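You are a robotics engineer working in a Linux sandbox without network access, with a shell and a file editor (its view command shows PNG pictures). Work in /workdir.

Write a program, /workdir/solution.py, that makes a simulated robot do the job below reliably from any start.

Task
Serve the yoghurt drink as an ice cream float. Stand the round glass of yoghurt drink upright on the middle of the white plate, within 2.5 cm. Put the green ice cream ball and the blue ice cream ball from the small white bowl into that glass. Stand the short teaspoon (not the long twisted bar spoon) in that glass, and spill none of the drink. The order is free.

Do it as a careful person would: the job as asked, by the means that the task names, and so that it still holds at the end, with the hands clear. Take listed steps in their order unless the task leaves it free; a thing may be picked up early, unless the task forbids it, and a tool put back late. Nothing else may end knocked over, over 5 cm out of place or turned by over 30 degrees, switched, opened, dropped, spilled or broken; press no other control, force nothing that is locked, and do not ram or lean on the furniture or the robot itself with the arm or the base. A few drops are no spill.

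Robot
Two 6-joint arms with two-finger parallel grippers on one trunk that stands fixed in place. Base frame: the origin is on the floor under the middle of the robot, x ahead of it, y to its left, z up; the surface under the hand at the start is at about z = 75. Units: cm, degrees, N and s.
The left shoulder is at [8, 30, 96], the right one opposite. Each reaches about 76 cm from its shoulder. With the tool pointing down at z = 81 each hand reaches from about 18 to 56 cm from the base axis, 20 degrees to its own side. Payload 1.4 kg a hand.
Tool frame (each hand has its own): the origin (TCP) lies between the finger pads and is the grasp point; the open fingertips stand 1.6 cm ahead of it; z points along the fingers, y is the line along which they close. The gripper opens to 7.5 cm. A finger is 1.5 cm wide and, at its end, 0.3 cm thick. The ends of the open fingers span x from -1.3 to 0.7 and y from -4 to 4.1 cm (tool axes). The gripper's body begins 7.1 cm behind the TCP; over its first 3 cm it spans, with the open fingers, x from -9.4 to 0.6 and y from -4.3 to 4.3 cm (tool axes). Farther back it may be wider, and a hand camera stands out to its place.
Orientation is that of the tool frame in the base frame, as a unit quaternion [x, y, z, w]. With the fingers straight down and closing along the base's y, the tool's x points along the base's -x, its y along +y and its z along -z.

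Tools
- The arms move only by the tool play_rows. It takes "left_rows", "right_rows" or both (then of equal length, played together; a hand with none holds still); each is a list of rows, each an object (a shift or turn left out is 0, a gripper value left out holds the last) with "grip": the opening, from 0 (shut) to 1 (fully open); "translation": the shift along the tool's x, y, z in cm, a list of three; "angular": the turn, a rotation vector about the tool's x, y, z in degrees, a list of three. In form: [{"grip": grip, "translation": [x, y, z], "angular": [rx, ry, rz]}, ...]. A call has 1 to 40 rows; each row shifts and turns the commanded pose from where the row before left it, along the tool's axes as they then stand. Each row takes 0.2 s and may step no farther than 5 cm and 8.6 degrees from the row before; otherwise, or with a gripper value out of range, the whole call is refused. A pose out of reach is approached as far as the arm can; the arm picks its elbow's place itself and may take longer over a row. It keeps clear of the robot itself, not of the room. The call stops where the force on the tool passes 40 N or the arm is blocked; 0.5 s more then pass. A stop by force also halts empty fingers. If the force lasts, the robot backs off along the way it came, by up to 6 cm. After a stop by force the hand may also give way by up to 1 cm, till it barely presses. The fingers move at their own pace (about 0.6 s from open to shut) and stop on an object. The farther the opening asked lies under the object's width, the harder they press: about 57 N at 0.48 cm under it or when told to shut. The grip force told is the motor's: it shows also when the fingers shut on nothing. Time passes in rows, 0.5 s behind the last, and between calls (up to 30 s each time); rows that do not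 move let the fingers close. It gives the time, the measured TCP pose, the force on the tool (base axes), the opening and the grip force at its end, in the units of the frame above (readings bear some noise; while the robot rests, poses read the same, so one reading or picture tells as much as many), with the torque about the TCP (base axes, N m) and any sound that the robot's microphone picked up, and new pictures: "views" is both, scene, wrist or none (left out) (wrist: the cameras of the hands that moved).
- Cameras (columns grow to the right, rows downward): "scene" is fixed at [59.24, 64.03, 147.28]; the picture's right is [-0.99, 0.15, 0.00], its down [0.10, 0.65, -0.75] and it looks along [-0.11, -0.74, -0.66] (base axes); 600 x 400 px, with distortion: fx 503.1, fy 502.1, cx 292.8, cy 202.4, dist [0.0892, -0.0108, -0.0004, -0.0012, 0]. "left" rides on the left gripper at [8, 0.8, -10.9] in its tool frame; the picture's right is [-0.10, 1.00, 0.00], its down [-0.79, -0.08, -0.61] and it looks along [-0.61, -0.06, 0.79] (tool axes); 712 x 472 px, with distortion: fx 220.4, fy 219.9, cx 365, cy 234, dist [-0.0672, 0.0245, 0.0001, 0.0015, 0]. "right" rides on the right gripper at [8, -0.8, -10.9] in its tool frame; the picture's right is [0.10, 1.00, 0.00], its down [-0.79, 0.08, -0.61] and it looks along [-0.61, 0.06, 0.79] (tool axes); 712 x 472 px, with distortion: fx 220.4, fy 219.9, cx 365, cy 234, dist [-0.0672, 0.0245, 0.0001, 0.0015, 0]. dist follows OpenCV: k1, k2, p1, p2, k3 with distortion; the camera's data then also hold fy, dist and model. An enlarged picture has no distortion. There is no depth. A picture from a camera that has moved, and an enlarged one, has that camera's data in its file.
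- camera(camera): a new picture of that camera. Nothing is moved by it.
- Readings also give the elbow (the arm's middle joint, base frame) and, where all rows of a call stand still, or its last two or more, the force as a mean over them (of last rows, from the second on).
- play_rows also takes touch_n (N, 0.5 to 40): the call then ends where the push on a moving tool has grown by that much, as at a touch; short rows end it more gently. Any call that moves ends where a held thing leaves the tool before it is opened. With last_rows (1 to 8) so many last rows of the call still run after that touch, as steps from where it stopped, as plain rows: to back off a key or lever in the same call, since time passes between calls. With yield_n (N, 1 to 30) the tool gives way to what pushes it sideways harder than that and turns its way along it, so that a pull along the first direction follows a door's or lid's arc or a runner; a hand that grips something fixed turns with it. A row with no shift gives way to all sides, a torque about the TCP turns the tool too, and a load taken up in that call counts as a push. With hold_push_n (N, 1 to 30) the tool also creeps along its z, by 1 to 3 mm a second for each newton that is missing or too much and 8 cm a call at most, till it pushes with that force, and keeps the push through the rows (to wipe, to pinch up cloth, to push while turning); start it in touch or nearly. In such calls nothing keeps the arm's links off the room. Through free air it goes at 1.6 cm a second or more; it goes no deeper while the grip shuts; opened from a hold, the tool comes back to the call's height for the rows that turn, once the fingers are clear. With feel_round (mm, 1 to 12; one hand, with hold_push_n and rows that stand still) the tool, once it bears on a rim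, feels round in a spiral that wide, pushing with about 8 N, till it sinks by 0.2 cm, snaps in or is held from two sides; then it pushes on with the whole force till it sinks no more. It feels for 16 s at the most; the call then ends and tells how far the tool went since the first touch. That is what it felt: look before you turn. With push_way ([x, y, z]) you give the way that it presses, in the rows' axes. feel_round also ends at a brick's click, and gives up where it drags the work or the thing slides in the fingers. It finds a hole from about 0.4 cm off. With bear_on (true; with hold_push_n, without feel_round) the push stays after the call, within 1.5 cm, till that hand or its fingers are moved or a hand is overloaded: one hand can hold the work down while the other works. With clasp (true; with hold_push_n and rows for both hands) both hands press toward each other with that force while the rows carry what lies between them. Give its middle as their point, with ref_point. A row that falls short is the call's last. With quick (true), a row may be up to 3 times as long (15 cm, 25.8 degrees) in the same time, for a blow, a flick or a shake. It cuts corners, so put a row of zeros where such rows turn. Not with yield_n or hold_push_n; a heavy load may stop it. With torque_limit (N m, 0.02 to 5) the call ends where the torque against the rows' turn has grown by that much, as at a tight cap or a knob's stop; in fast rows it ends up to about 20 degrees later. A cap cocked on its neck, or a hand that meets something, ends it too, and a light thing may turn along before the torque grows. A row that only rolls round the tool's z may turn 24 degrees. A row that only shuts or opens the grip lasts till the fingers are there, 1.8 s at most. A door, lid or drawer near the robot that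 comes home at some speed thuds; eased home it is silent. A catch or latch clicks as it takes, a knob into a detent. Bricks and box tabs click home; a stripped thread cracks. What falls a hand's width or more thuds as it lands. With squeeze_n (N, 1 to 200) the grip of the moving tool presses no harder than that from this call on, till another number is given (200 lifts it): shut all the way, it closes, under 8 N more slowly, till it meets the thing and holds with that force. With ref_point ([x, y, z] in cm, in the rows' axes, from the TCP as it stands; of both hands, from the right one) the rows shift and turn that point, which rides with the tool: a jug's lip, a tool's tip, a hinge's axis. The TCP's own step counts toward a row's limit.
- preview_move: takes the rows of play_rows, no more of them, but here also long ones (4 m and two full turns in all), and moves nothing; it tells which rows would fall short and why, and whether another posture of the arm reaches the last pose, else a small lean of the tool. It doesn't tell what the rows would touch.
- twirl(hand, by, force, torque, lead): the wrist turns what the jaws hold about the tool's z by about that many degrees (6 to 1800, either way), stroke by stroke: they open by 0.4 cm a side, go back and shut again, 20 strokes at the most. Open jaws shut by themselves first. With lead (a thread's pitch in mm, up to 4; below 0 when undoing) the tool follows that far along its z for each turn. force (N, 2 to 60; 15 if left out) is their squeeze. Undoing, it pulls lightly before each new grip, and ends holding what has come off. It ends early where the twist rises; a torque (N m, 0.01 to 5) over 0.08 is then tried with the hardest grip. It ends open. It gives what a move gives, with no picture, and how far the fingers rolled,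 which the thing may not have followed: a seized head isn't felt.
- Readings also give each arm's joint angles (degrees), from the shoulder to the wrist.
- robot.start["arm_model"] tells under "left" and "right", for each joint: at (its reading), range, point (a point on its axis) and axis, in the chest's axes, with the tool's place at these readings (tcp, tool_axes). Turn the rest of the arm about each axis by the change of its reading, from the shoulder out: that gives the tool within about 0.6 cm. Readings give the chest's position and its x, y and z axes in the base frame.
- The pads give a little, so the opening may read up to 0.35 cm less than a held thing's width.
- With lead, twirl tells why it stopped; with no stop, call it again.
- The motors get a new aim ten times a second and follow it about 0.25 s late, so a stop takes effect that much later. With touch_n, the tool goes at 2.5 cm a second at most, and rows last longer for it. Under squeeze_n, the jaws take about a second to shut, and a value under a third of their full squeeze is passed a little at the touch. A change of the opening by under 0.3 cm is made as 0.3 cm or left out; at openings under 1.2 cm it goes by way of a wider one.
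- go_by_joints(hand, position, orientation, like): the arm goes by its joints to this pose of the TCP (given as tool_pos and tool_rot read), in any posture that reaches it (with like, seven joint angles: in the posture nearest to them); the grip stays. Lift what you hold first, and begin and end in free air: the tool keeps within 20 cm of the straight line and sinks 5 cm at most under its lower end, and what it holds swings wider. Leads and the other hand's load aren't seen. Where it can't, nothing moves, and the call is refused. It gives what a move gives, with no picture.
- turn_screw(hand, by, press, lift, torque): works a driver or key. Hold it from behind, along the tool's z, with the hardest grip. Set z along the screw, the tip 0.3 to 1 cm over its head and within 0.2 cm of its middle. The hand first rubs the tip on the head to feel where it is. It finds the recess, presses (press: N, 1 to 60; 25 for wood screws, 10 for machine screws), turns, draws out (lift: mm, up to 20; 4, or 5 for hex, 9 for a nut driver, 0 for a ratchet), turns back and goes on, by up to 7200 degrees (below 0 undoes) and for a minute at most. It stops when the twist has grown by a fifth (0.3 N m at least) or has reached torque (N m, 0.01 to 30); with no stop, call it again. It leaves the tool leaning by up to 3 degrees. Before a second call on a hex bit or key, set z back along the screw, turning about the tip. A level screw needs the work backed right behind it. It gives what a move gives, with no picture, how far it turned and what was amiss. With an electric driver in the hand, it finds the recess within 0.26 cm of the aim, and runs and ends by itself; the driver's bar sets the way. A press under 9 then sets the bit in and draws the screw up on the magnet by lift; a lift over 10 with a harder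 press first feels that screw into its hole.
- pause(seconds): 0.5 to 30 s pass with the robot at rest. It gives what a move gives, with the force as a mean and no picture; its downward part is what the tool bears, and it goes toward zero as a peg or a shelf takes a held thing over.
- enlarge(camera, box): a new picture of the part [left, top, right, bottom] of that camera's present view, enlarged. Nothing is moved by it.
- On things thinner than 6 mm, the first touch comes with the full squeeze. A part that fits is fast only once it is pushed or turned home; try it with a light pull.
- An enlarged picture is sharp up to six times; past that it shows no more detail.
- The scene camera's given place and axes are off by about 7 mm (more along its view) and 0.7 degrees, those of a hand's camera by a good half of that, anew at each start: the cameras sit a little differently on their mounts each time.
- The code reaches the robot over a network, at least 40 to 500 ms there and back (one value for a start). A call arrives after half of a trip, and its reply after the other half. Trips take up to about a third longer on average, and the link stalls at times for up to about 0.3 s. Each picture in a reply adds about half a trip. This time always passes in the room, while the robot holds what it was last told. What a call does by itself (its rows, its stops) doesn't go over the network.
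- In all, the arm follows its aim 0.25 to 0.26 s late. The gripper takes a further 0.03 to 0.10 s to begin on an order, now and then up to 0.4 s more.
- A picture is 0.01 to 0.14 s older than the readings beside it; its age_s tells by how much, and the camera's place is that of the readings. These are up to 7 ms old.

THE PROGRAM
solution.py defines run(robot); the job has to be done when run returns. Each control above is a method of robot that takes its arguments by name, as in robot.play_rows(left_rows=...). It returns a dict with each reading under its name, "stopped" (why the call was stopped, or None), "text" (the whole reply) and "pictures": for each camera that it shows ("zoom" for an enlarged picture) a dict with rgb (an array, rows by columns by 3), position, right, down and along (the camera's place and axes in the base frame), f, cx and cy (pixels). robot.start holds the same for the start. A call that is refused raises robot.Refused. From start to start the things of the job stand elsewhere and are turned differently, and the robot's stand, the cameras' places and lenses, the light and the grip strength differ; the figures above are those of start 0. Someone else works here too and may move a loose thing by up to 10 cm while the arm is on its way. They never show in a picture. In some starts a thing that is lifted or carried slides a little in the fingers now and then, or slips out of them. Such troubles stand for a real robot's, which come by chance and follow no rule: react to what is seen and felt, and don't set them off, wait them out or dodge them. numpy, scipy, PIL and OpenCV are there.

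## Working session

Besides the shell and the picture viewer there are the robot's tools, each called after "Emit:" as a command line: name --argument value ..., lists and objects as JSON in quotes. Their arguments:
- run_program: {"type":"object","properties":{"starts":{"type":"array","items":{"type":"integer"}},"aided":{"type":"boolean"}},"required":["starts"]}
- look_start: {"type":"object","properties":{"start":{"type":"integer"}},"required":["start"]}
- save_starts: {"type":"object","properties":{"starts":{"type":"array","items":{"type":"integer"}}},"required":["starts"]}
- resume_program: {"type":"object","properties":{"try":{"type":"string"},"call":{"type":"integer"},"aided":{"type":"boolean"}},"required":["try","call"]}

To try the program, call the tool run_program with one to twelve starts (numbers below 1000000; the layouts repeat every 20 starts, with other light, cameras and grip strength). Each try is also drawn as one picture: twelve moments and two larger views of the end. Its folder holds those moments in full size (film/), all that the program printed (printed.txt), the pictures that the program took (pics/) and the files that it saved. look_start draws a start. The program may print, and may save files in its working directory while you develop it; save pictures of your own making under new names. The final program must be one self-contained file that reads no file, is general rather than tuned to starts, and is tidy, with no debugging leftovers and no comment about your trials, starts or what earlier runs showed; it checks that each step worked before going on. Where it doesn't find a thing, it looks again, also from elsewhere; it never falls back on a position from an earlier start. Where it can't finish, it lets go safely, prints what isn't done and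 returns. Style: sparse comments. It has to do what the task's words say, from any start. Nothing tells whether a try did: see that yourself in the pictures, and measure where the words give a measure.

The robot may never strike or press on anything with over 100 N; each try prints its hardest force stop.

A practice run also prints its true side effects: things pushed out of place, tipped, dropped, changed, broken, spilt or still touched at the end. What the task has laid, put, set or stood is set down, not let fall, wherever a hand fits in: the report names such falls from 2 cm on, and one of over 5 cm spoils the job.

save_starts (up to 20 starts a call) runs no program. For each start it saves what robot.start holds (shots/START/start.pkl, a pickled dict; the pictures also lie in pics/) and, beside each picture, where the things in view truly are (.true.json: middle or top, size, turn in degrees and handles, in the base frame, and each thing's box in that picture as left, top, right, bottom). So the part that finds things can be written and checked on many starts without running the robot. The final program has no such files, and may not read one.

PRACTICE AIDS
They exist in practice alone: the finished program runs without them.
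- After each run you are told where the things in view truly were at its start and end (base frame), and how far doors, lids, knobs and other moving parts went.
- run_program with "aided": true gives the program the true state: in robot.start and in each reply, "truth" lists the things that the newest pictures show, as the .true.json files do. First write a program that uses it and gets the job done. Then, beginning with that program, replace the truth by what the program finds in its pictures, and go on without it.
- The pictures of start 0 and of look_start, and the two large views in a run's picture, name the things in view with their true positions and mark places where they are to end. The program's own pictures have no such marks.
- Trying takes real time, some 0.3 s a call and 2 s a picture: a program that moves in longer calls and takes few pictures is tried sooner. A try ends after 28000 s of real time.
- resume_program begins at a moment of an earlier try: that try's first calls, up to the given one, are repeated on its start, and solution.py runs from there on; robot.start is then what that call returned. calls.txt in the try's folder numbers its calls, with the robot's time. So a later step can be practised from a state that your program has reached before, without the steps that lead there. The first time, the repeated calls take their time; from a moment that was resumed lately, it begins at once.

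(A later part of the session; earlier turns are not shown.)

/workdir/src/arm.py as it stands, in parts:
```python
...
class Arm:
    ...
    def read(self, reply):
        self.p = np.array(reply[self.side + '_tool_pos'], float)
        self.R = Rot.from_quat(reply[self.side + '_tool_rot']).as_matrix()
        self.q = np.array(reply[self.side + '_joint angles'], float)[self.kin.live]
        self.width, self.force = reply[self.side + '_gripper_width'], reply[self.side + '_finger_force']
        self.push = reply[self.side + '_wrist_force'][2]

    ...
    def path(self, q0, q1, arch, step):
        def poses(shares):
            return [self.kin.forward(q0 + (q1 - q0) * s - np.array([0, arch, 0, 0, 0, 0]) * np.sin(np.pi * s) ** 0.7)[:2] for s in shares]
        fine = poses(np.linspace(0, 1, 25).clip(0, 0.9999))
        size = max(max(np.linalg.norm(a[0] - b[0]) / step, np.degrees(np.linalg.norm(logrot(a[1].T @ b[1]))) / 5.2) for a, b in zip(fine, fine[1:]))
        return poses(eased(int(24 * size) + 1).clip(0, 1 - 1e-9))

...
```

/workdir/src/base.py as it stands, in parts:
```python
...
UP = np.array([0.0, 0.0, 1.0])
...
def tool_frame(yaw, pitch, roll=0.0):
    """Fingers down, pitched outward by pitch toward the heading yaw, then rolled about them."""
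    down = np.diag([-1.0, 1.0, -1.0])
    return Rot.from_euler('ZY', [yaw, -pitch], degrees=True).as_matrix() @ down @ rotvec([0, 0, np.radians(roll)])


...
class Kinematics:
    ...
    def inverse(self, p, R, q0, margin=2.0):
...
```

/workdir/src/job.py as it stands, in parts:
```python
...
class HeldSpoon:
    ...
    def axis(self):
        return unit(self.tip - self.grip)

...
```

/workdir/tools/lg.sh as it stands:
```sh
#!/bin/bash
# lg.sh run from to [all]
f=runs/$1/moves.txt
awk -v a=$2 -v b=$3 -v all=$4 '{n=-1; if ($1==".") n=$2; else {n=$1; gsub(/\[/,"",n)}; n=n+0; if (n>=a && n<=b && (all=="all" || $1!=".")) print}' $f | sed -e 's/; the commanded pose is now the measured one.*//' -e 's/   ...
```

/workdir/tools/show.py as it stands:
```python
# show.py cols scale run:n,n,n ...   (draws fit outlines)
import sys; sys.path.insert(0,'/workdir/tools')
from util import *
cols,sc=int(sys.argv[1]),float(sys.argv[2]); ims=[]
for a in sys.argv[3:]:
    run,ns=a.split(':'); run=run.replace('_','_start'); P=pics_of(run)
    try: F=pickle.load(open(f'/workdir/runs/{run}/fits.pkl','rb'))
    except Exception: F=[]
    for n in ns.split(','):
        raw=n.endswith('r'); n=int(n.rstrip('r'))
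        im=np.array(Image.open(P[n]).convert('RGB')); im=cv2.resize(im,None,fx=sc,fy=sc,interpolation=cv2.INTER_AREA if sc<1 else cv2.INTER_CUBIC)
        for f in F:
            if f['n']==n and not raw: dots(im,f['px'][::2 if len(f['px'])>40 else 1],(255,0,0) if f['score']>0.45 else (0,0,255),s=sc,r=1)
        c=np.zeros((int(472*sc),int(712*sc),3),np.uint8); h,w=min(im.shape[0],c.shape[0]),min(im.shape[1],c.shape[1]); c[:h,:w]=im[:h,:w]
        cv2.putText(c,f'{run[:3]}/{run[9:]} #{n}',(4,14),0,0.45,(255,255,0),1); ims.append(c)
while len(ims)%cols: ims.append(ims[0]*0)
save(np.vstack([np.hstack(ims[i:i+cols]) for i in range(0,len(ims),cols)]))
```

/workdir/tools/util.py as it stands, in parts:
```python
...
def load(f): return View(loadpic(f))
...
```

View /tmp/a.png

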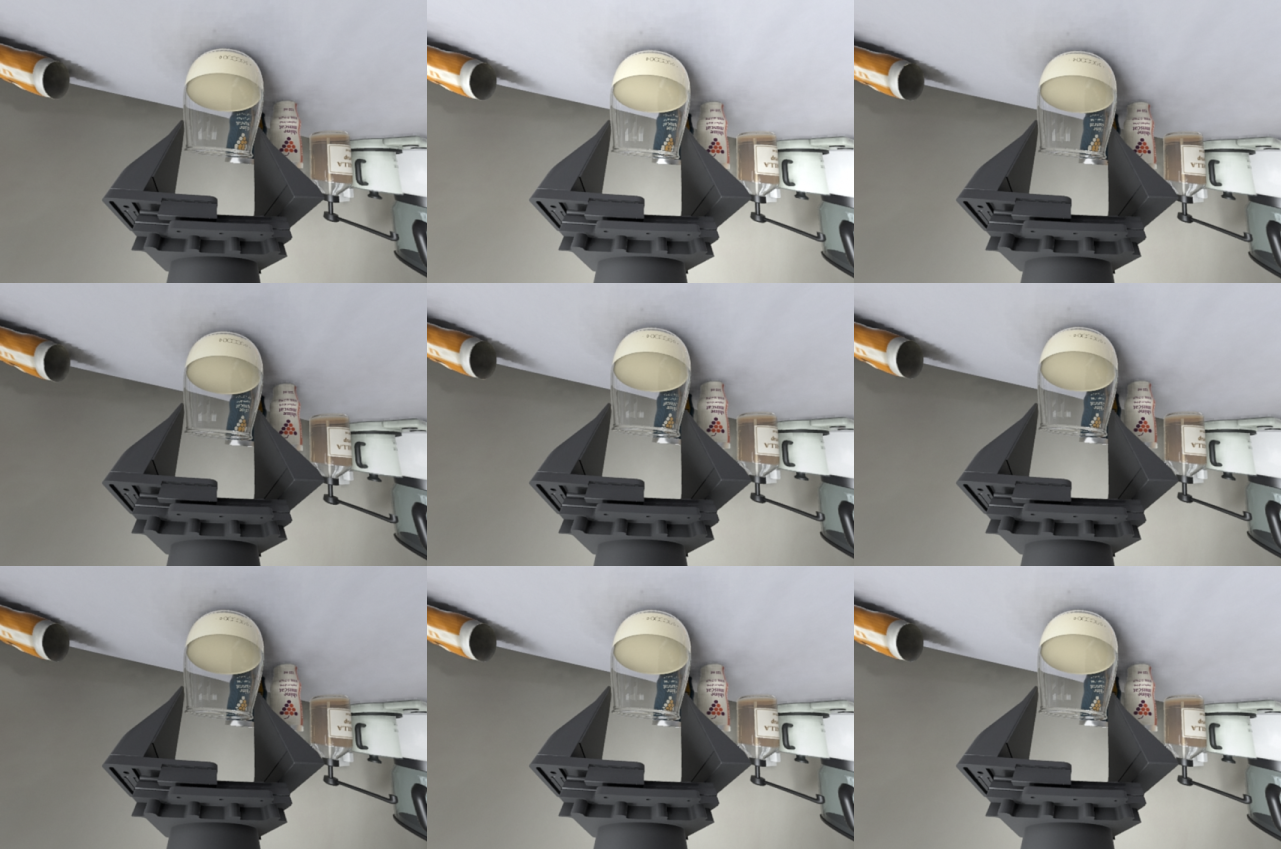

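```bash
cd /workdir && cat > /tmp/w1.py <<'E'
import glob,re,numpy as np
np.set_printoptions(precision=2,suppress=True,linewidth=200)
for d in sorted(glob.glob('runs/04[0-9]_*')+glob.glob('runs/05[02]_*')):
    try: L=open(d+'/moves.txt').read().split('\n')
    except: continue
    w=None; fit=None; prev=None
    for l in L:
        m=re.search(r'fit glass \[(.*?)\] tilt \[(.*?)\]',l)
        if m and w is None: fit=(m.group(1),m.group(2))
        m=re.search(r'\. (\d+) (\w) n=(\d+) p=\[(.*?)\] lag=\[(.*?)\] \[(.*?)\] F=\[(.*?)\] w=([\d.]+) ([\d.]+)',l)
        if m:
            if w is None and float(m.group(9))>15: w=(m.group(8),m.group(4),m.group(7),prev)
            prev=m.group(5)
    stops=sum('stopped in row' in l for l in L)
    last=[l for l in L if l.strip().startswith('.')][-1:]
    m=re.search(r'\. (\d+) (\w) n=(\d+) p=\[(.*?)\] lag=\[(.*?)\] \[(.*?)\]',last[0]) if last else None
    if w and m:
        print(d[5:], 'w',w[0],'p',np.array(w[1].split(),float), 'tilt',np.array(fit[1].split(),float),'| stops',stops,m.group(2),np.array(m.group(5).split(),float),np.array(m.group(6).split(),float))
E
python3 /tmp/w1.py | tail -52; grep -n "GLASS_PROFILE\|def glass_points" -A3 src/fit.py src/see.py src/room.py src/find.py | head -30
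```

```text
041_start112 w 7.11 p [69.87  3.51 84.27] tilt [2.4 1.9] | stops 0 l [ 0.08  0.06 -0.1 ] [ 0.2 -0.2 -0.4]
041_start114 w 7.03 p [ 70.52 -11.1   82.9 ] tilt [-0.6 -1. ] | stops 0 l [ 0.06 -0.05 -0.13] [-0.   0.1  0. ]
041_start117 w 7.08 p [70.17  4.14 84.59] tilt [1.2 2.6] | stops 2 l [ 0.33 -0.08 -0.04] [-0.2  0.2 -0.3]
043_start120 w 7.14 p [70.4  -6.44 82.11] tilt [-0.5 -2.9] | stops 2 l [-0.04 -0.08 -0.13] [-0.   0.2 -0.2]
043_start121 w 7.18 p [ 70.24 -10.98  82.62] tilt [ 0.6 -1.9] | stops 2 r [ 0.21  0.12 -0.11] [-0.5 -0.1 -0.1]
043_start122 w 7.21 p [69.92 -5.61 83.09] tilt [0.7 1.1] | stops 0 l [ 0.06 -0.15 -0.34] [-0.4  0.1 -0.4]
043_start123 w 7.05 p [74.96 -6.01 83.69] tilt [-2.8 -0.6] | stops 2 l [ 0.21 -0.04 -0.08] [-0.3  0.4 -0.3]
043_start124 w 7.15 p [70.03 -6.02 84.36] tilt [-1.6  2.6] | stops 0 l [ 0.16 -0.01 -0.22] [-0.2  0.3 -0.5]
043_start125 w 7.19 p [69.88 -5.7  84.41] tilt [0.5 3.8] | stops 0 l [-0.12 -0.3  -0.07] [ 0.   0.3 -0.1]
043_start126 w 7.07 p [70.27  3.93 83.8 ] tilt [1.3 1.7] | stops 0 l [ 0.39  0.02 -0.07] [ 0.1  0.1 -0.3]
043_start127 w 7.07 p [74.97 -5.97 84.02] tilt [0.7 1.7] | stops 4 l [0.28 0.32 0.18] [ 0.1  0.1 -0.4]
043_start128 w 6.35 p [ 70.65 -15.9   85.22] tilt [-2.8 -1. ] | stops 0 l [-0.05 -0.11  0.14] [-0.1  0.3 -0.2]
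043_start129 w 7.21 p [71.33 35.21 82.71] tilt [-3.1 -0.9] | stops 0 l [ 0.03 -0.25 -0.04] [0. 0. 0.]
043_start130 w 7.01 p [70.17  3.8  84.3 ] tilt [-1.6  3.6] | stops 0 l [ 0.27 -0.05 -0.15] [ 0.   0.1 -0.6]
043_start131 w 6.61 p [ 70.37 -10.31  87.08] tilt [-3.3  4.9] | stops 0 r [ 0.11  0.01 -0.04] [0.1 0.3 0.4]
044_start120 w 7.06 p [70.54 -6.3  82.35] tilt [-0.5 -2.9] | stops 0 l [ 0.16 -0.1   0.  ] [ 0.3  0.  -0.2]
044_start121 w 7.11 p [ 70.45 -10.83  82.62] tilt [ 0.6 -2. ] | stops 1 r [-0.18  0.18  0.2 ] [-0.3  0.1 -0.3]
044_start128 w 6.67 p [ 70.35 -15.81  84.82] tilt [-2.3 -0.6] | stops 0 r [-0.05  0.15  0.17] [-0.2 -0.   0.2]
src/room.py:25:def glass_points():
src/room.py-26-    return np.vstack([circle(z, r, 16)[:, :3] for z, r in ((0, 2.9), (0.8, 3.7), (3, 4.15), (6, 3.8), (9.3, 3.4))])
src/room.py-27-
src/room.py-28-Traceback (most recent call last):
  File "/tmp/w1.py", line 18, in <module>
    print(d[5:], 'w',w[0],'p',np.array(w[1].split(),float), 'tilt',np.array(fit[1].split(),float),'| stops',stops,m.group(2),np.array(m.group(5).split(),float),np.array(m.group(6).split(),float))
                                                                            ~~~^^^
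TypeError: 'NoneType' object is not subscriptable
```

```bash
cd /workdir && sed -i 's/    if w and m:/    if w and m and fit:/' /tmp/w1.py; python3 /tmp/w1.py | tail -30; grep -n "def glass_outline" -B3 -A14 src/*.py | head -50
```

```text
043_start123 w 7.05 p [74.96 -6.01 83.69] tilt [-2.8 -0.6] | stops 2 l [ 0.21 -0.04 -0.08] [-0.3  0.4 -0.3]
043_start124 w 7.15 p [70.03 -6.02 84.36] tilt [-1.6  2.6] | stops 0 l [ 0.16 -0.01 -0.22] [-0.2  0.3 -0.5]
043_start125 w 7.19 p [69.88 -5.7  84.41] tilt [0.5 3.8] | stops 0 l [-0.12 -0.3  -0.07] [ 0.   0.3 -0.1]
043_start126 w 7.07 p [70.27  3.93 83.8 ] tilt [1.3 1.7] | stops 0 l [ 0.39  0.02 -0.07] [ 0.1  0.1 -0.3]
043_start127 w 7.07 p [74.97 -5.97 84.02] tilt [0.7 1.7] | stops 4 l [0.28 0.32 0.18] [ 0.1  0.1 -0.4]
043_start128 w 6.35 p [ 70.65 -15.9   85.22] tilt [-2.8 -1. ] | stops 0 l [-0.05 -0.11  0.14] [-0.1  0.3 -0.2]
043_start129 w 7.21 p [71.33 35.21 82.71] tilt [-3.1 -0.9] | stops 0 l [ 0.03 -0.25 -0.04] [0. 0. 0.]
043_start130 w 7.01 p [70.17  3.8  84.3 ] tilt [-1.6  3.6] | stops 0 l [ 0.27 -0.05 -0.15] [ 0.   0.1 -0.6]
043_start131 w 6.61 p [ 70.37 -10.31  87.08] tilt [-3.3  4.9] | stops 0 r [ 0.11  0.01 -0.04] [0.1 0.3 0.4]
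044_start120 w 7.06 p [70.54 -6.3  82.35] tilt [-0.5 -2.9] | stops 0 l [ 0.16 -0.1   0.  ] [ 0.3  0.  -0.2]
044_start121 w 7.11 p [ 70.45 -10.83  82.62] tilt [ 0.6 -2. ] | stops 1 r [-0.18  0.18  0.2 ] [-0.3  0.1 -0.3]
044_start128 w 6.67 p [ 70.35 -15.81  84.82] tilt [-2.3 -0.6] | stops 0 r [-0.05  0.15  0.17] [-0.2 -0.   0.2]
050_start136 w 7.04 p [69.7  -0.51 84.39] tilt [-1.2  2. ] | stops 6 l [-0.01 -0.07 -0.04] [ 0.2  0.2 -0.2]
050_start140 w 7.07 p [70.54 -6.32 82.28] tilt [-0.4 -3. ] | stops 2 l [ 0.38 -0.31 -0.23] [ 0.   0.6 -0.3]
050_start141 w 7.05 p [ 70.47 -10.97  82.77] tilt [ 0.8 -1.9] | stops 5 l [-0.04 -0.16 -0.05] [ 0.1  0.1 -0.2]
050_start142 w 7.06 p [70.13 -5.53 83.58] tilt [0.6 1. ] | stops 2 l [ 0.18 -0.03  0.08] [ 0.3 -0.2 -0.8]
050_start143 w 7.2 p [75.21 -5.98 83.05] tilt [-3.6 -0.8] | stops 0 l [0.14 0.04 0.04] [-0.   0.2 -0.2]
050_start144 w 7.2 p [69.83 -6.04 84.31] tilt [-1.7  2.6] | stops 0 l [ 0.12 -0.01 -0.07] [ 0.   0.3 -0.3]
050_start145 w 7.08 p [69.78 -5.68 84.84] tilt [-0.3  4. ] | stops 0 l [-0.18 -0.29  0.22] [ 0.3  0.2 -0.2]
050_start146 w 7.07 p [70.05  3.9  83.93] tilt [0.8 1.2] | stops 0 l [-0.1  -0.03 -0.13] [-0.1 -0.1  0.3]
052_start148 w 7.4 p [ 69.52 -15.94  82.68] tilt [-2.5  0.4] | stops 0 r [ 0.18 -0.13  0.17] [-0.5  0.2  0.4]
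052_start149 w 7.27 p [71.29 35.19 82.58] tilt [-2.7 -0.6] | stops 0 l [-0.12 -0.43 -0.01] [ 0.1  0.3 -0.1]
052_start150 w 6.67 p [70.27  3.49 85.49] tilt [-1.6  3.8] | stops 0 l [-0.22 -0.15  0.09] [ 0.3  0.1 -0.4]
052_start151 w 7.41 p [ 70.34 -10.11  84.58] tilt [-3.1  5.2] | stops 1 r [ 0.06  0.08 -0.18] [ 0.3 -3.1  0.5]
052_start152 w 7.14 p [70.1   3.49 84.09] tilt [2.4 1.8] | stops 0 l [-0.25  0.08 -0.13] [ 0.1  0.1 -0.2]
052_start153 w 7.23 p [70.65  4.53 81.63] tilt [-0.1 -2.8] | stops 2 l [-0.02 -0.13 -0.03] [ 0.   0.1 -0.3]
052_start154 w 7.11 p [ 70.13 -10.89  82.84] tilt [-0.6 -1.2] | stops 0 l [ 0.16 -0.07 -0.04] [ 0.   0.3 -0.2]
052_start155 w 7.1 p [70.08  3.68 83.88] tilt [2.7 1.4] | stops 4 r [ 0.01 -0.01 -0.13] [-0.1  0.5  0.9]
052_start156 w 7.05 p [69.61 -0.26 84.38] tilt [-1.4  2.4] | stops 0 l [ 0.04 -0.1  -0.07] [ 0.3  0.1 -0.2]
052_start157 w 7.13 p [69.53  4.38 84.46] tilt [1.4 3. ] | stops 0 l [ 0.12  0.13 -0.23] [-0.2  0.1 -0.4]
src/see.py-26-
src/see.py-27-
src/see.py-28-# An outline's rows hold: place, tangent, outward direction, the step expected there, and whether it shows.
src/see.py:29:def glass_outline(eye):
src/see.py-30-    level = circle(DRINK_H, DRINK_R, 72)
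src/see.py-31-    level[level[:, 6:8] @ eye[:2] < DRINK_R, 9:12] = YELLOW
src/see.py-32-    return np.vstack([level, circle(RIM_H, RIM_R - 0.15, 32), circle(RIM_H, RIM_R + 0.15, 40),
src/see.py-33-                      contour(eye, 0.55 + 2.5 * np.linspace(0, 1, 24) ** 1.5, 0.08, YELLOW),
src/see.py-34-                      contour(eye, np.linspace(3.6, 8.6, 16), 0.03, ANY)])
src/see.py-35-
src/see.py-36-
src/see.py-37-def plate_outline(eye):
src/see.py-38-    return np.vstack([circle(PLATE_H, PLATE_R, 200), circle(PLATE_H - 0.6, PLATE_R - 0.9, 60)])
src/see.py-39-
src/see.py-40-
src/see.py-41-def bowl_outline(eye):
src/see.py-42-    return np.vstack([circle(BOWL_H, BOWL_R, 100), circle(BOWL_H, BOWL_R - 0.3, 100), circle(BOWL_FLOOR, 3.3, 40)])
src/see.py-43-
```

```bash
cd /workdir && cat /tmp/q1.py | head -40; cat > /tmp/w2.py <<'E'
import sys; sys.path.insert(0,'/workdir/tools')
from util import *
s=pickle.load(open('/workdir/shots/11/start.pkl','rb'))
K={side:Kinematics(s['arm_model'][side], s['chest position'], s['chest axes']) for side in ('left','right')}
print(K['right'].range, K['right'].point, K['right'].at)
def heading(v): return np.degrees(np.arctan2(v[1], v[0]))
for foot,side in (((70.2,-16,75),'right'),((70.2,-11,75),'right'),((70.2,-11,77),'right'),((70.2,-6,75),'right'),((70.2,0,75),'right'),((70.2,4,75),'left'),((75.2,-6,75),'right'),((75.2,-6,77),'right'),((71.5,34.9,75),'left')):
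    foot=np.array(foot,float); k=K[side]; out=[]
    for pitch in range(45,82,3):
        R=tool_frame(heading(foot-k.point[0]),pitch); p=foot+(7.25+0.65/np.sin(np.radians(pitch)))*UP
        q,miss=k.inverse(p,R,np.array([heading(foot-k.point[0])*k.axis[0,2],30,90,20,90,0.]),4)
        out.append(f'{pitch}:{q[2]:.0f}/{q[3]:.0f}' if miss<0.1 else f'{pitch}:--')
    print(foot,' '.join(out))
E
python3 /tmp/w2.py
```

```text
import sys,time; sys.path.insert(0,'/workdir/tools')
from util import *
import functools
mods('base','find','fit','see','arm','room','job')
import util
util.log=lambda *a: None
class Stub: start=pickle.load(open('/workdir/shots/0/start.pkl','rb'))
job=Job(Stub())
def case(run,n,plate,spoon,yaw,bowl=None):
    job.room.clutter=pickle.load(open(f'/workdir/runs/{run}/clutter{n}.pkl','rb')) if n else None
    job.room.at={'plate':np.r_[plate,75.],'glass':np.r_[plate,75.6]}
    job.arms[0].parked=True; job.arms[1].parked=False
    sp=(np.r_[spoon,75.],turn_by(yaw)[:,0]); t=time.time()
    try:
        g,pl=job.spoon_plan(job.spoon_grasps(),sp,0.6); print(run,n,g.arm.side,g[1:],pl and (pl[0],round(heading(pl[1]))),round(time.time()-t,1),'s')
    except Trouble as e: print(run,n,e,round(time.time()-t,1))
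if __name__=='__main__':
    for n in (124,128,132): case('043_start128',n,(31,-16.6),(36.9,21.5),-78)
    for n in sorted(int(f.split('clutter')[1][:-4]) for f in glob.glob('/workdir/runs/043_start121/clutter*'))[1:3]: case('043_start121',n,(39.5,-8),(47.2,12.7),-72)
    case('043_start120',None,(34.6,2.9),(38.3,7.7),144)
[[-148.  173.]
 [ -88.  118.]
 [   2.  175.]
 [ -88.   88.]
 [   2.  178.]
 [-118.  118.]] [[  5.99 -30.01  91.9 ]
 [  7.97 -29.7   95.99]
 [  9.89 -29.41 122.32]
 [ 34.32 -25.66 127.36]
 [ 38.5  -25.03 120.12]
 [ 34.73 -25.58 116.44]] [ 8.73  4.23 87.99 85.59 89.53  8.84]
[ 70.2 -16.   75. ] 45:39/26 48:49/18 51:56/10 54:62/3 57:67/-3 60:72/-10 63:75/-16 66:79/-22 69:82/-28 72:84/-34 75:86/-39 78:88/-45 81:89/-50
[ 70.2 -11.   75. ] 45:19/36 48:38/23 51:48/14 54:55/7 57:61/-0 60:66/-7 63:70/-13 66:73/-19 69:76/-25 72:79/-31 75:81/-37 78:83/-42 81:84/-48
[ 70.2 -11.   77. ] 45:-- 48:35/27 51:46/18 54:54/10 57:60/3 60:65/-4 63:69/-10 66:73/-17 69:76/-23 72:79/-29 75:81/-34 78:83/-40 81:85/-45
[70.2 -6.  75. ] 45:-- 48:-- 51:32/22 54:43/13 57:51/5 60:57/-2 63:62/-9 66:66/-15 69:69/-22 72:72/-28 75:75/-33 78:76/-39 81:78/-44
[70.2  0.  75. ] 45:-- 48:-- 51:-- 54:-- 57:28/16 60:40/6 63:47/-2 66:52/-9 69:57/-15 72:60/-21 75:63/-27 78:66/-33 81:67/-38
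[70.2  4.  75. ] 45:-- 48:-- 51:14/31 54:37/16 57:46/7 60:52/-0 63:58/-7 66:62/-14 69:66/-20 72:69/-26 75:71/-32 78:73/-37 81:75/-42
[75.2 -6.  75. ] 45:-- 48:-- 51:-- 54:-- 57:-- 60:-- 63:-- 66:30/3 69:39/-6 72:45/-13 75:49/-20 78:52/-26 81:54/-31
[75.2 -6.  77. ] 45:-- 48:-- 51:-- 54:-- 57:-- 60:-- 63:-- 66:29/5 69:39/-4 72:45/-11 75:49/-18 78:53/-24 81:55/-29
[71.5 34.9 75. ] 45:40/26 48:49/18 51:56/10 54:62/3 57:67/-4 60:72/-10 63:76/-16 66:79/-22 69:82/-28 72:84/-34 75:86/-39 78:88/-45 81:89/-50
```

```bash
cd /workdir && for r in 043_start128 043_start131 052_start150 052_start148; do echo $r; W=150 tools/lg.sh $r 7 19 all | head -14; done
```

```text
043_start128
 . 7 r n=12 p=[ 60.91 -17.8 93.79] lag=[-0.46 0.2 0.14] [-0.1 0.2 0.3] F=[-0.8, 1.1, -0.2] w=7.5 0.1 
[8 18s] fit glass [ 70.05 -16.43 74.91] tilt [-2.2 -0.4] score 0.72 d=[-0.15 -0.53 -0.09] tcp [ 60.9 -17.85 93.72]
 . 9 r n=6 p=[ 65.74 -17.51 87.97] lag=[-0.28 0.09 0.43] [-0. -0. -0.2] F=[-12.2, -2.0, -0.1] w=7.5 0.1 
[10 21s] fit glass [ 70.11 -16.21 75.17] tilt [-2.2 -1. ] score 0.68 d=[-0.09 -0.31 0.17] tcp [ 65.72 -17.51 87.9 ]
 . 11 r n=3 p=[ 68.28 -16.76 85.62] lag=[-0.03 -0.01 0.59] [ 0.2 -0.7 0.1] F=[-14.3, -2.5, -0.5] w=7.5 0.1 
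[12 23s] fit glass [ 70.07 -15.92 75.14] tilt [-2.2 -0.9] score 0.69 d=[-0.13 -0.02 0.14] tcp [ 68.28 -16.79 85.6 ]
 . 13 r n=6 p=[ 70.25 -15.77 83.58] lag=[0.16 0.14 0.87] [ 0.7 -1. 0.5] F=[-10.0, -2.5, 0.9] w=7.5 0.2 
 . 14 r n=1 p=[ 70.27 -15.8 83.44] lag=[0.36 0.26 1. ] [ 0.7 -1.1 0.5] F=[1.9, -0.1, 1.0] w=7.5 0.0 
 . 15 r n=1 p=[ 70.08 -15.81 82.44] lag=[0.37 0.37 0.13] [ 1.2 -0.8 0.5] F=[10.9, 2.8, 0.1] w=7.5 0.0 
 . 16 r n=2 p=[ 69.98 -15.8 82.48] lag=[ 0.28 0.5 -0.7 ] [ 1.1 -0.6 0.6] F=[-6.3, -1.3, -2.5] w=7.5 0.2 
[17 30s] fit glass [ 70.2 -15.91 75.26] tilt [-2.8 -1. ] score 0.68 d=[-0.1 -0.11 0.26] tcp [ 69.95 -15.87 82.45]
 . 18 r n=2 p=[ 69.6 -16.09 83.12] lag=[-0.32 0.32 -1. ] [0.4 0.9 0.4] F=[-6.9, -1.6, -1.6] w=7.5 0.0 
 . 19 r n=2 p=[ 70.65 -15.92 85.47] lag=[0.13 0.31 1.04] [ 0.8 -1.1 0.4] F=[-9.1, -1.8, 0.4] w=7.5 0.0 
043_start131
 . 7 r n=10 p=[ 60.16 -12.08 92.91] lag=[-0.3 0.11 0.27] [-0.2 0.1 0.4] F=[-8.5, -2.2, -0.7] w=7.49 0.0 
[8 18s] fit glass [ 69.74 -10.31 76.57] tilt [-2.3 6.1] score 0.68 d=[-0.46 0.59 1.57] tcp [ 60.19 -12.12 92.88]
 . 9 r n=5 p=[ 65.16 -11.81 88.94] lag=[-0.09 0.18 0.47] [ 0. -0.7 -0.1] F=[-12.8, -3.5, 0.0] w=7.49 0.1 
[10 22s] fit glass [ 69.69 -10.58 77.14] tilt [-3.3 4.8] score 0.7 d=[-0.51 0.32 2.14] tcp [ 65.17 -11.84 88.96]
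 . 11 r n=2 p=[ 67.54 -11.32 87.41] lag=[-0.02 0.16 0.77] [ 0.1 -1. -0.2] F=[-13.2, -3.2, -0.3] w=7.49 0.0 
[12 24s] fit glass [ 69.79 -10.48 77.05] tilt [-3.4 5.1] score 0.7 d=[-0.41 0.42 2.05] tcp [ 67.57 -11.36 87.4 ]
 . 13 r n=6 p=[ 70.01 -10.33 85.36] lag=[0.2 0.31 0.99] [ 0.7 -1.2 0.4] F=[-13.3, -3.7, 0.4] w=7.49 0.0 
 . 14 r n=1 p=[ 69.87 -10.36 84.63] lag=[0.28 0.44 0.48] [ 0.7 -0.8 0.4] F=[6.8, 2.3, 1.2] w=7.49 0.1 
 . 15 r n=1 p=[ 69.69 -10.43 84.47] lag=[ 0.18 0.49 -0.18] [ 0.7 -0.4 0.4] F=[7.1, 2.5, -0.2] w=7.49 0.0 
 . 16 r n=2 p=[ 69.48 -10.56 84.52] lag=[-0.12 0.41 -0.8 ] [0.4 0.3 0.6] F=[5.8, 2.1, -2.1] w=7.49 0.1 
[17 31s] fit glass [ 70.05 -10.42 77.19] tilt [-3.3 4.9] score 0.71 d=[-0.25 0.48 2.19] tcp [ 69.45 -10.61 84.44]
 . 18 r n=2 p=[ 70.29 -10.35 87.13] lag=[0.12 0.48 1.06] [ 0.8 -1.2 0.4] F=[-13.5, -3.7, 0.7] w=7.49 0.0 
 . 19 r n=6 p=[ 70.37 -10.31 87.08] lag=[0.2 0.52 1.01] [ 0.8 -1.3 0.4] F=[7.5, 2.2, 2.8] w=6.61 30.8 
052_start150
 . 7 l n=4 p=[23.55 7.2 91.5 ] lag=[ 0.27 0.17 -0.13] [0.3 0.2 0.5] F=[2.4, -4.3, 1.1] w=7.49 0.0 
[8 23s] fit plate [25.37 1.67 75. ] tilt [2.3 1.9] score 0.73 d=[-0.03 -0.83 -0. ] tcp [23.49 7.16 91.48]
 . 9 l n=14 p=[59.92 7.14 91.79] lag=[-0.36 -0.04 0.24] [ 0.4 0.2 -0.3] F=[-8.9, 3.4, -0.3] w=7.49 0.1 
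[10 28s] fit glass [70.02 3.78 75.93] tilt [-1.1 3.9] score 0.75 d=[-0.18 -0.32 0.93] tcp [59.92 7.08 91.86]
 . 11 l n=5 p=[65.22 5.77 87.8 ] lag=[-0.14 -0.16 0.55] [-0.1 -0.5 0.3] F=[-7.4, 3.4, -0.2] w=7.49 0.1 
[12 31s] fit glass [70.04 3.79 76.12] tilt [-1.5 3.4] score 0.75 d=[-0.16 -0.31 1.12] tcp [65.25 5.75 87.83]
 . 13 l n=3 p=[67.85 4.77 85.94] lag=[-0.01 -0.16 0.71] [-0.2 -0.6 0.2] F=[-11.1, 3.3, 1.3] w=7.49 0.0 
[14 33s] fit glass [70.02 3.78 76.12] tilt [-1.5 3.8] score 0.72 d=[-0.18 -0.32 1.12] tcp [67.83 4.76 86.01]
 . 15 l n=5 p=[70.26 3.81 84.32] lag=[ 0.24 -0.13 0.88] [-0.2 -0.6 0.2] F=[-12.9, 5.5, -0.3] w=7.49 0.0 
 . 16 l n=1 p=[70.04 3.82 83.8 ] lag=[ 0.26 -0.09 0.54] [ 0. -0.3 0.2] F=[6.5, -2.7, 0.8] w=7.49 0.1 
 . 17 l n=1 p=[69.86 3.82 83.37] lag=[ 0.11 -0.06 -0.24] [0.1 0.2 0.2] F=[9.4, -3.8, -1.6] w=7.49 0.2 
 . 18 l n=2 p=[69.8 3.83 83.64] lag=[-0.11 -0.01 -0.75] [0.2 0.5 0.1] F=[-3.8, 1.3, -1.3] w=7.49 0.1 
[19 40s] fit glass [70.05 3.58 76.24] tilt [-1.6 3.8] score 0.7 d=[-0.15 -0.52 1.24] tcp [69.79 3.79 83.71]
052_start148
 . 7 r n=12 p=[ 60.94 -17.27 93.18] lag=[-0.38 0.29 0.03] [-0.2 0.5 0.2] F=[-1.8, 0.5, 0.1] w=7.5 0.1 
[8 18s] fit glass [ 70.05 -16.46 75.39] tilt [-2.7 -0.6] score 0.73 d=[-0.15 -0.56 0.39] tcp [ 60.99 -17.33 93.11]
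 . 9 r n=5 p=[ 65.46 -17.67 88.1 ] lag=[-0.25 0.14 0.26] [-0.1 0.4 -0. ] F=[-7.2, -1.1, -0.6] w=7.5 0.0 
[10 21s] fit glass [ 70.03 -16.22 75.22] tilt [-2.4 -0.1] score 0.74 d=[-0.17 -0.32 0.22] tcp [ 65.45 -17.68 88. ]
 . 11 r n=3 p=[ 68. -16.88 85.49] lag=[-0.11 -0.03 0.4 ] [-0. -0.3 0.1] F=[-11.6, -2.1, 1.3] w=7.5 0.1 
[12 24s] fit glass [ 70.05 -15.87 75.13] tilt [-2.6 -0. ] score 0.73 d=[-0.15 0.03 0.13] tcp [ 68.06 -16.87 85.38]
 . 13 r n=6 p=[ 70.34 -15.72 83.66] lag=[0.18 0.12 0.81] [ 0.4 -0.7 0.4] F=[-8.8, -2.0, 0.0] w=7.5 0.2 
 . 14 r n=1 p=[ 70.35 -15.74 83.35] lag=[0.48 0.25 0.91] [ 0.6 -0.9 0.4] F=[4.0, 0.8, 0.5] w=7.5 0.1 
 . 15 r n=1 p=[ 70. -15.76 82.42] lag=[0.44 0.36 0.07] [ 0.9 -0.6 0.5] F=[12.6, 1.2, -1.3] w=7.5 0.1 
 . 16 r n=2 p=[ 69.97 -15.83 82.39] lag=[ 0.36 0.4 -0.79] [ 0.9 -0.4 0.4] F=[3.0, 0.0, -3.1] w=7.5 0.0 
[17 30s] fit glass [ 70.15 -15.82 75.2 ] tilt [-2.5 0.4] score 0.72 d=[-0.15 -0.02 0.2 ] tcp [ 69.92 -15.84 82.31]
 . 18 r n=2 p=[ 69.52 -15.94 82.66] lag=[-0.27 0.28 -1.46] [0.3 1.2 0.4] F=[-1.4, -0.6, -2.3] w=7.5 0.1 
 . 19 r n=6 p=[ 69.52 -15.94 82.68] lag=[-0.27 0.28 -1.44] [0.2 1.2 0.3] F=[4.9, 0.7, 0.4] w=7.4 32.0 
```

```bash
cd /workdir && cat runs/052_start152/printed.txt | cut -c1-150; grep -n "spoon plan\|trouble\|place \|spoon touch\|stopped in" runs/052_start152/moves.txt | cut -d: -f2- | sed 's/  */ /g' | cut -c1-170
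```

```text
the blue ball is not there yet: the right hand lost its load
trying again: the teaspoon is not where it was
trying again: the teaspoon is out of reach
trying again: the teaspoon was missed
trying again: the teaspoon was missed
the teaspoon is not there yet: the left hand lost its load
the teaspoon is not there yet: the left hand lost its load
trying again: the teaspoon is out of reach
not done: the teaspoon is not seen in the glass
[251 461s] spent {'play_rows': (189, 799), 'camera': (62, 61)} 992
[111 172s] trouble the right hand lost its load
[155 247s] spoon plan left (-3.9, 10, 1, 0, True)
[155 247s] place None
[157 250s] trouble the teaspoon is not where it was
[164 272s] trouble the teaspoon is out of reach
[170 289s] spoon plan left (-3.9, 24, 1, 11, False)
[172 293s] spoon plan left (-5.5, 24, 1, -11, False)
[172 293s] place (array([25.61, 22.74, 75. ]), array([-0.68, -0.73, 0. ]))
[181 304s] spoon touch [ 0.08 -0.03 -0.13]
[183 309s] trouble the teaspoon was missed
[190 331s] spoon plan left (-3.9, 24, 1, 18, False)
[192 335s] spoon plan left (-5.5, 24, 1, -11, False)
[192 335s] place (array([25.56, 22.94, 75. ]), array([-0.65, -0.76, 0. ]))
[201 347s] spoon touch [-0.03 -0.09 -0.2 ]
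[203 352s] trouble the teaspoon was missed
[210 374s] spoon plan left (-3.9, 25, 1, 0, True)
[210 374s] place None
[221 387s] spoon touch [-0.06 -0.28 -0.75]
[223 396s] trouble the left hand lost its load
[230 415s] spoon plan left (-5.5, 24, 1, 18, False)
[232 418s] spoon plan left (-3.9, 25, 1, 0, True)
[232 418s] place None
[242 431s] spoon touch [-0.08 -0.22 -0.6 ]
[244 440s] trouble the left hand lost its load
[249 453s] trouble the teaspoon is out of reach
```

```bash
cd /workdir && W=150 tools/lg.sh 052_start152 148 250 | grep -v "fit plate\|fit glass\|guess" | cut -c1-150; W=150 tools/lg.sh 052_start152 178 184 all;  W=150 tools/lg.sh 052_start152 219 225 all; python3 tools/show.py 3 0.75 052_152:155,157,172,174,210,212,232,234,247
```

```text
[151 237s] fit spoon [34.27 24.63 75. ] -138 score 0.58 d=[1.07 0.43 0. ] 4 tcp [30.42 25.27 91.7 ]
[155 247s] fit spoon [33.64 24.63 75. ] -138 score 0.82 d=[0.44 0.43 0. ] 4 tcp [36.83 27.05 86.76]
[155 247s] spoon plan left (-3.9, 10, 1, 0, True)
[155 247s] place None
[157 250s] fit spoon [20.84 11.83 75. ] -146 score 0.0 d=[-17.96 -13.67 0.3 ] -4 tcp [36.52 27.04 82. ]
[157 250s] fit spoon [20.84 17.83 75. ] -146 score 0.0 d=[-17.96 -7.67 0.3 ] -4 tcp [36.52 27.04 82. ]
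[157 250s] fit spoon [20.84 23.83 75. ] -146 score 0.0 d=[-17.96 -1.67 0.3 ] -4 tcp [36.52 27.04 82. ]
[157 250s] fit spoon [20.84 11.83 75. ] -146 score 0.0 d=[-17.96 -13.67 0.3 ] -4 tcp [36.52 27.04 82. ]
[157 250s] fit spoon [20.84 17.83 75. ] -146 score 0.0 d=[-17.96 -7.67 0.3 ] -4 tcp [36.52 27.04 82. ]
[157 250s] fit spoon [20.84 23.83 75. ] -146 score 0.0 d=[-17.96 -1.67 0.3 ] -4 tcp [36.52 27.04 82. ]
[157 250s] trouble the teaspoon is not where it was
[160 256s] fit spoon [26.89 15.13 75. ] -174 score 0.32 d=[-14.61 -11.07 0. ] -30 tcp [30.11 25.31 91.6 ]
[160 256s] fit spoon [42.52 27. 75. ] -138 score 0.27 d=[1.02 0.8 0. ] 6 tcp [30.11 25.31 91.6 ]
[160 256s] fit spoon [32.77 13.75 75. ] 150 score 0.2 d=[ -8.73 -12.45 0. ] -66 tcp [30.11 25.31 91.6 ]
[160 256s] fit spoon [41.64 26.63 75. ] -144 score 0.47 d=[0.14 0.43 0. ] 0 tcp [30.11 25.31 91.6 ]
[160 256s] fit spoon [27.52 17.5 75. ] 162 score 0.23 d=[-13.98 -8.7 0. ] -54 tcp [30.11 25.31 91.6 ]
[160 256s] fit spoon [33.64 14.13 75. ] 138 score 0.22 d=[ -7.86 -12.07 0. ] -78 tcp [30.11 25.31 91.6 ]
[162 267s] fit spoon [18.11 9.37 75.53] -132 score 0.55 d=[-23.39 -16.83 0.53] 12 tcp [23.59 8.95 92.69]
[164 272s] trouble the teaspoon is out of reach
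[166 276s] fit spoon [17.98 10.24 75. ] -138 score 0.56 d=[-23.52 -15.96 0. ] 6 tcp [19.35 12.57 91.62]
[170 289s] fit spoon [17.36 8.12 75. ] -118 score 0.55 d=[-24.14 -18.08 0. ] 26 tcp [20.81 13.22 88.01]
[170 289s] spoon plan left (-3.9, 24, 1, 11, False)
[172 293s] fit spoon [17.61 10.74 75. ] -133 score 0.49 d=[-23.89 -15.46 0. ] 11 tcp [20.17 12.87 88.17]
[172 293s] spoon plan left (-5.5, 24, 1, -11, False)
[172 293s] place (array([25.61, 22.74, 75. ]), array([-0.68, -0.73, 0. ]))
[174 296s] fit spoon [18.18 11.94 75. ] -140 score 0.53 d=[-23.32 -14.26 0. ] 4 tcp [21.34 14.6 82.04]
[181 304s] spoon touch [ 0.08 -0.03 -0.13]
[183 309s] trouble the teaspoon was missed
[186 318s] fit spoon [18.18 10.32 75. ] -138 score 0.53 d=[-23.32 -15.88 0. ] 6 tcp [19.07 15.45 91.67]
[190 331s] fit spoon [17.68 8.57 75. ] -118 score 0.61 d=[-23.82 -17.63 0. ] 26 tcp [20.8 13.41 87.93]
[190 331s] spoon plan left (-3.9, 24, 1, 18, False)
[192 335s] fit spoon [17.56 10.94 75. ] -131 score 0.51 d=[-23.94 -15.26 0. ] 13 tcp [20.42 13.39 88.4 ]
[192 335s] spoon plan left (-5.5, 24, 1, -11, False)
[192 335s] place (array([25.56, 22.94, 75. ]), array([-0.65, -0.76, 0. ]))
[194 338s] fit spoon [17.88 11.52 75. ] -136 score 0.52 d=[-23.62 -14.68 0. ] 8 tcp [21.25 14.87 82.15]
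[201 347s] spoon touch [-0.03 -0.09 -0.2 ]
[203 352s] trouble the teaspoon was missed
[206 361s] fit spoon [18.01 10.77 75. ] -138 score 0.52 d=[-23.49 -15.43 0. ] 6 tcp [18.81 14.97 91.62]
[210 374s] fit spoon [18.01 11.77 75. ] -136 score 0.49 d=[-23.49 -14.43 0. ] 8 tcp [21.12 13.49 88.14]
[210 374s] spoon plan left (-3.9, 25, 1, 0, True)
[210 374s] place None
[212 377s] fit spoon [17.96 11.84 75. ] -136 score 0.52 d=[-23.54 -14.36 0. ] 8 tcp [20.76 14.48 82.09]
[221 387s] spoon touch [-0.06 -0.28 -0.75]
[223 396s] trouble the left hand lost its load
[226 403s] fit spoon [18.62 10.78 76.65] -132 score 0.56 d=[-22.88 -15.42 1.65] 12 tcp [23.31 16.71 91.68]
[230 415s] fit spoon [18.12 10.15 75. ] -124 score 0.55 d=[-23.38 -16.05 0. ] 20 tcp [21.95 15.4 88.1 ]
[230 415s] spoon plan left (-5.5, 24, 1, 18, False)
[232 418s] fit spoon [18.5 12.53 75. ] -139 score 0.53 d=[-23. -13.67 0. ] 5 tcp [20.24 13.56 88.14]
[232 418s] spoon plan left (-3.9, 25, 1, 0, True)
[232 418s] place None
[234 422s] fit spoon [18.07 11.73 75. ] -135 score 0.51 d=[-23.43 -14.47 0. ] 9 tcp [21.35 15.03 82.21]
[242 431s] spoon touch [-0.08 -0.22 -0.6 ]
[244 440s] trouble the left hand lost its load
[247 447s] fit spoon [18.65 10.65 76.56] -132 score 0.55 d=[-22.85 -15.54 1.56] 12 tcp [23.3 16.47 91.51]
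[249 453s] trouble the teaspoon is out of reach
 . 178 l n=2 p=[22.92 15.21 79.24] lag=[ 0.03 -0.2 0.32] [-0.6 -0. 0.3] F=[-0.1, -2.1, 0.8] w=3.17 0.2 
 . 179 l n=2 p=[22.75 15.25 78.89] lag=[-0. -0.21 0.37] [-0.6 -0. 0.3] F=[1.9, -0.1, 0.6] w=3.17 0.0 
 . 180 l n=2 p=[22.78 15.27 78.44] lag=[ 0.07 -0.22 0.32] [-0.6 -0. 0.3] F=[0.8, -1.4, 1.3] w=3.17 0.0 
 . 181 l n=2 p=[22.77 15.27 78.29] lag=[ 0.11 -0.23 0.57] [-0.7 -0.1 0.3] F=[-0.6, -1.1, 3.4] w=3.17 0.1 
[181 304s] spoon touch [ 0.08 -0.03 -0.13]
 . 182 l n=6 p=[22.69 14.88 78.42] lag=[ 0.03 -0.62 0.7 ] [-1.8 0.2 0.9] F=[0.6, -0.5, 4.1] w=0.0 18.1 
 . 183 l n=3 p=[22.45 15.3 78.26] lag=[-0.21 -0.2 0.54] [-0.6 0.7 0. ] F=[0.8, 0.0, 2.4] w=3.2 0.1 
[183 309s] trouble the teaspoon was missed
 . 184 l n=10 p=[22.29 15.53 87.19] lag=[-0.37 0.03 -0.27] [-0.3 0.7 0.1] F=[1.4, -0.3, -2.5] w=3.2 0.0 
 . 219 l n=2 p=[20.81 14.64 78.07] lag=[ 0.08 -0.05 0.19] [ 0. -0.4 0.1] F=[-0.3, -1.0, 1.8] w=3.22 0.0 
 . 220 l n=2 p=[20.81 14.63 77.83] lag=[ 0.07 -0.08 0.35] [-0.4 -0.1 0.4] F=[-2.2, 0.1, 3.8] w=3.22 0.1 
 . 221 l n=2 p=[20.78 14.39 77.69] lag=[ 0.02 -0.34 0.61] [-1.2 0.1 0.5] F=[-1.9, -1.5, 5.2] w=3.23 0.6 
[221 387s] spoon touch [-0.06 -0.28 -0.75]
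 . 222 l n=6 p=[20.85 14.01 77.93] lag=[ 0.09 -0.72 0.85] [-3.2 0.2 0.2] F=[0.0, 0.6, 5.3] w=1.09 23.1 
 . 223 l n=8 p=[26.12 14.53 79.21] lag=[-0.11 -0.2 0.13] [-0.5 -0.2 0.3] F=[-3.3, -0.2, 0.1] w=0.0 41.3 
[223 396s] trouble the left hand lost its load
 . 224 l n=9 p=[25.94 14.7 87.5 ] lag=[-0.29 -0.03 -0.37] [-0.2 0.8 0.3] F=[-1.5, -1.0, -3.0] w=0.0 41.1 
 . 225 l n=18 p=[23.34 16.71 91.68] lag=[0.03 0.01 0.05] [-0.1 0.7 0.4] F=[2.7, -1.6, 0.8] w=7.49 0.1 
```

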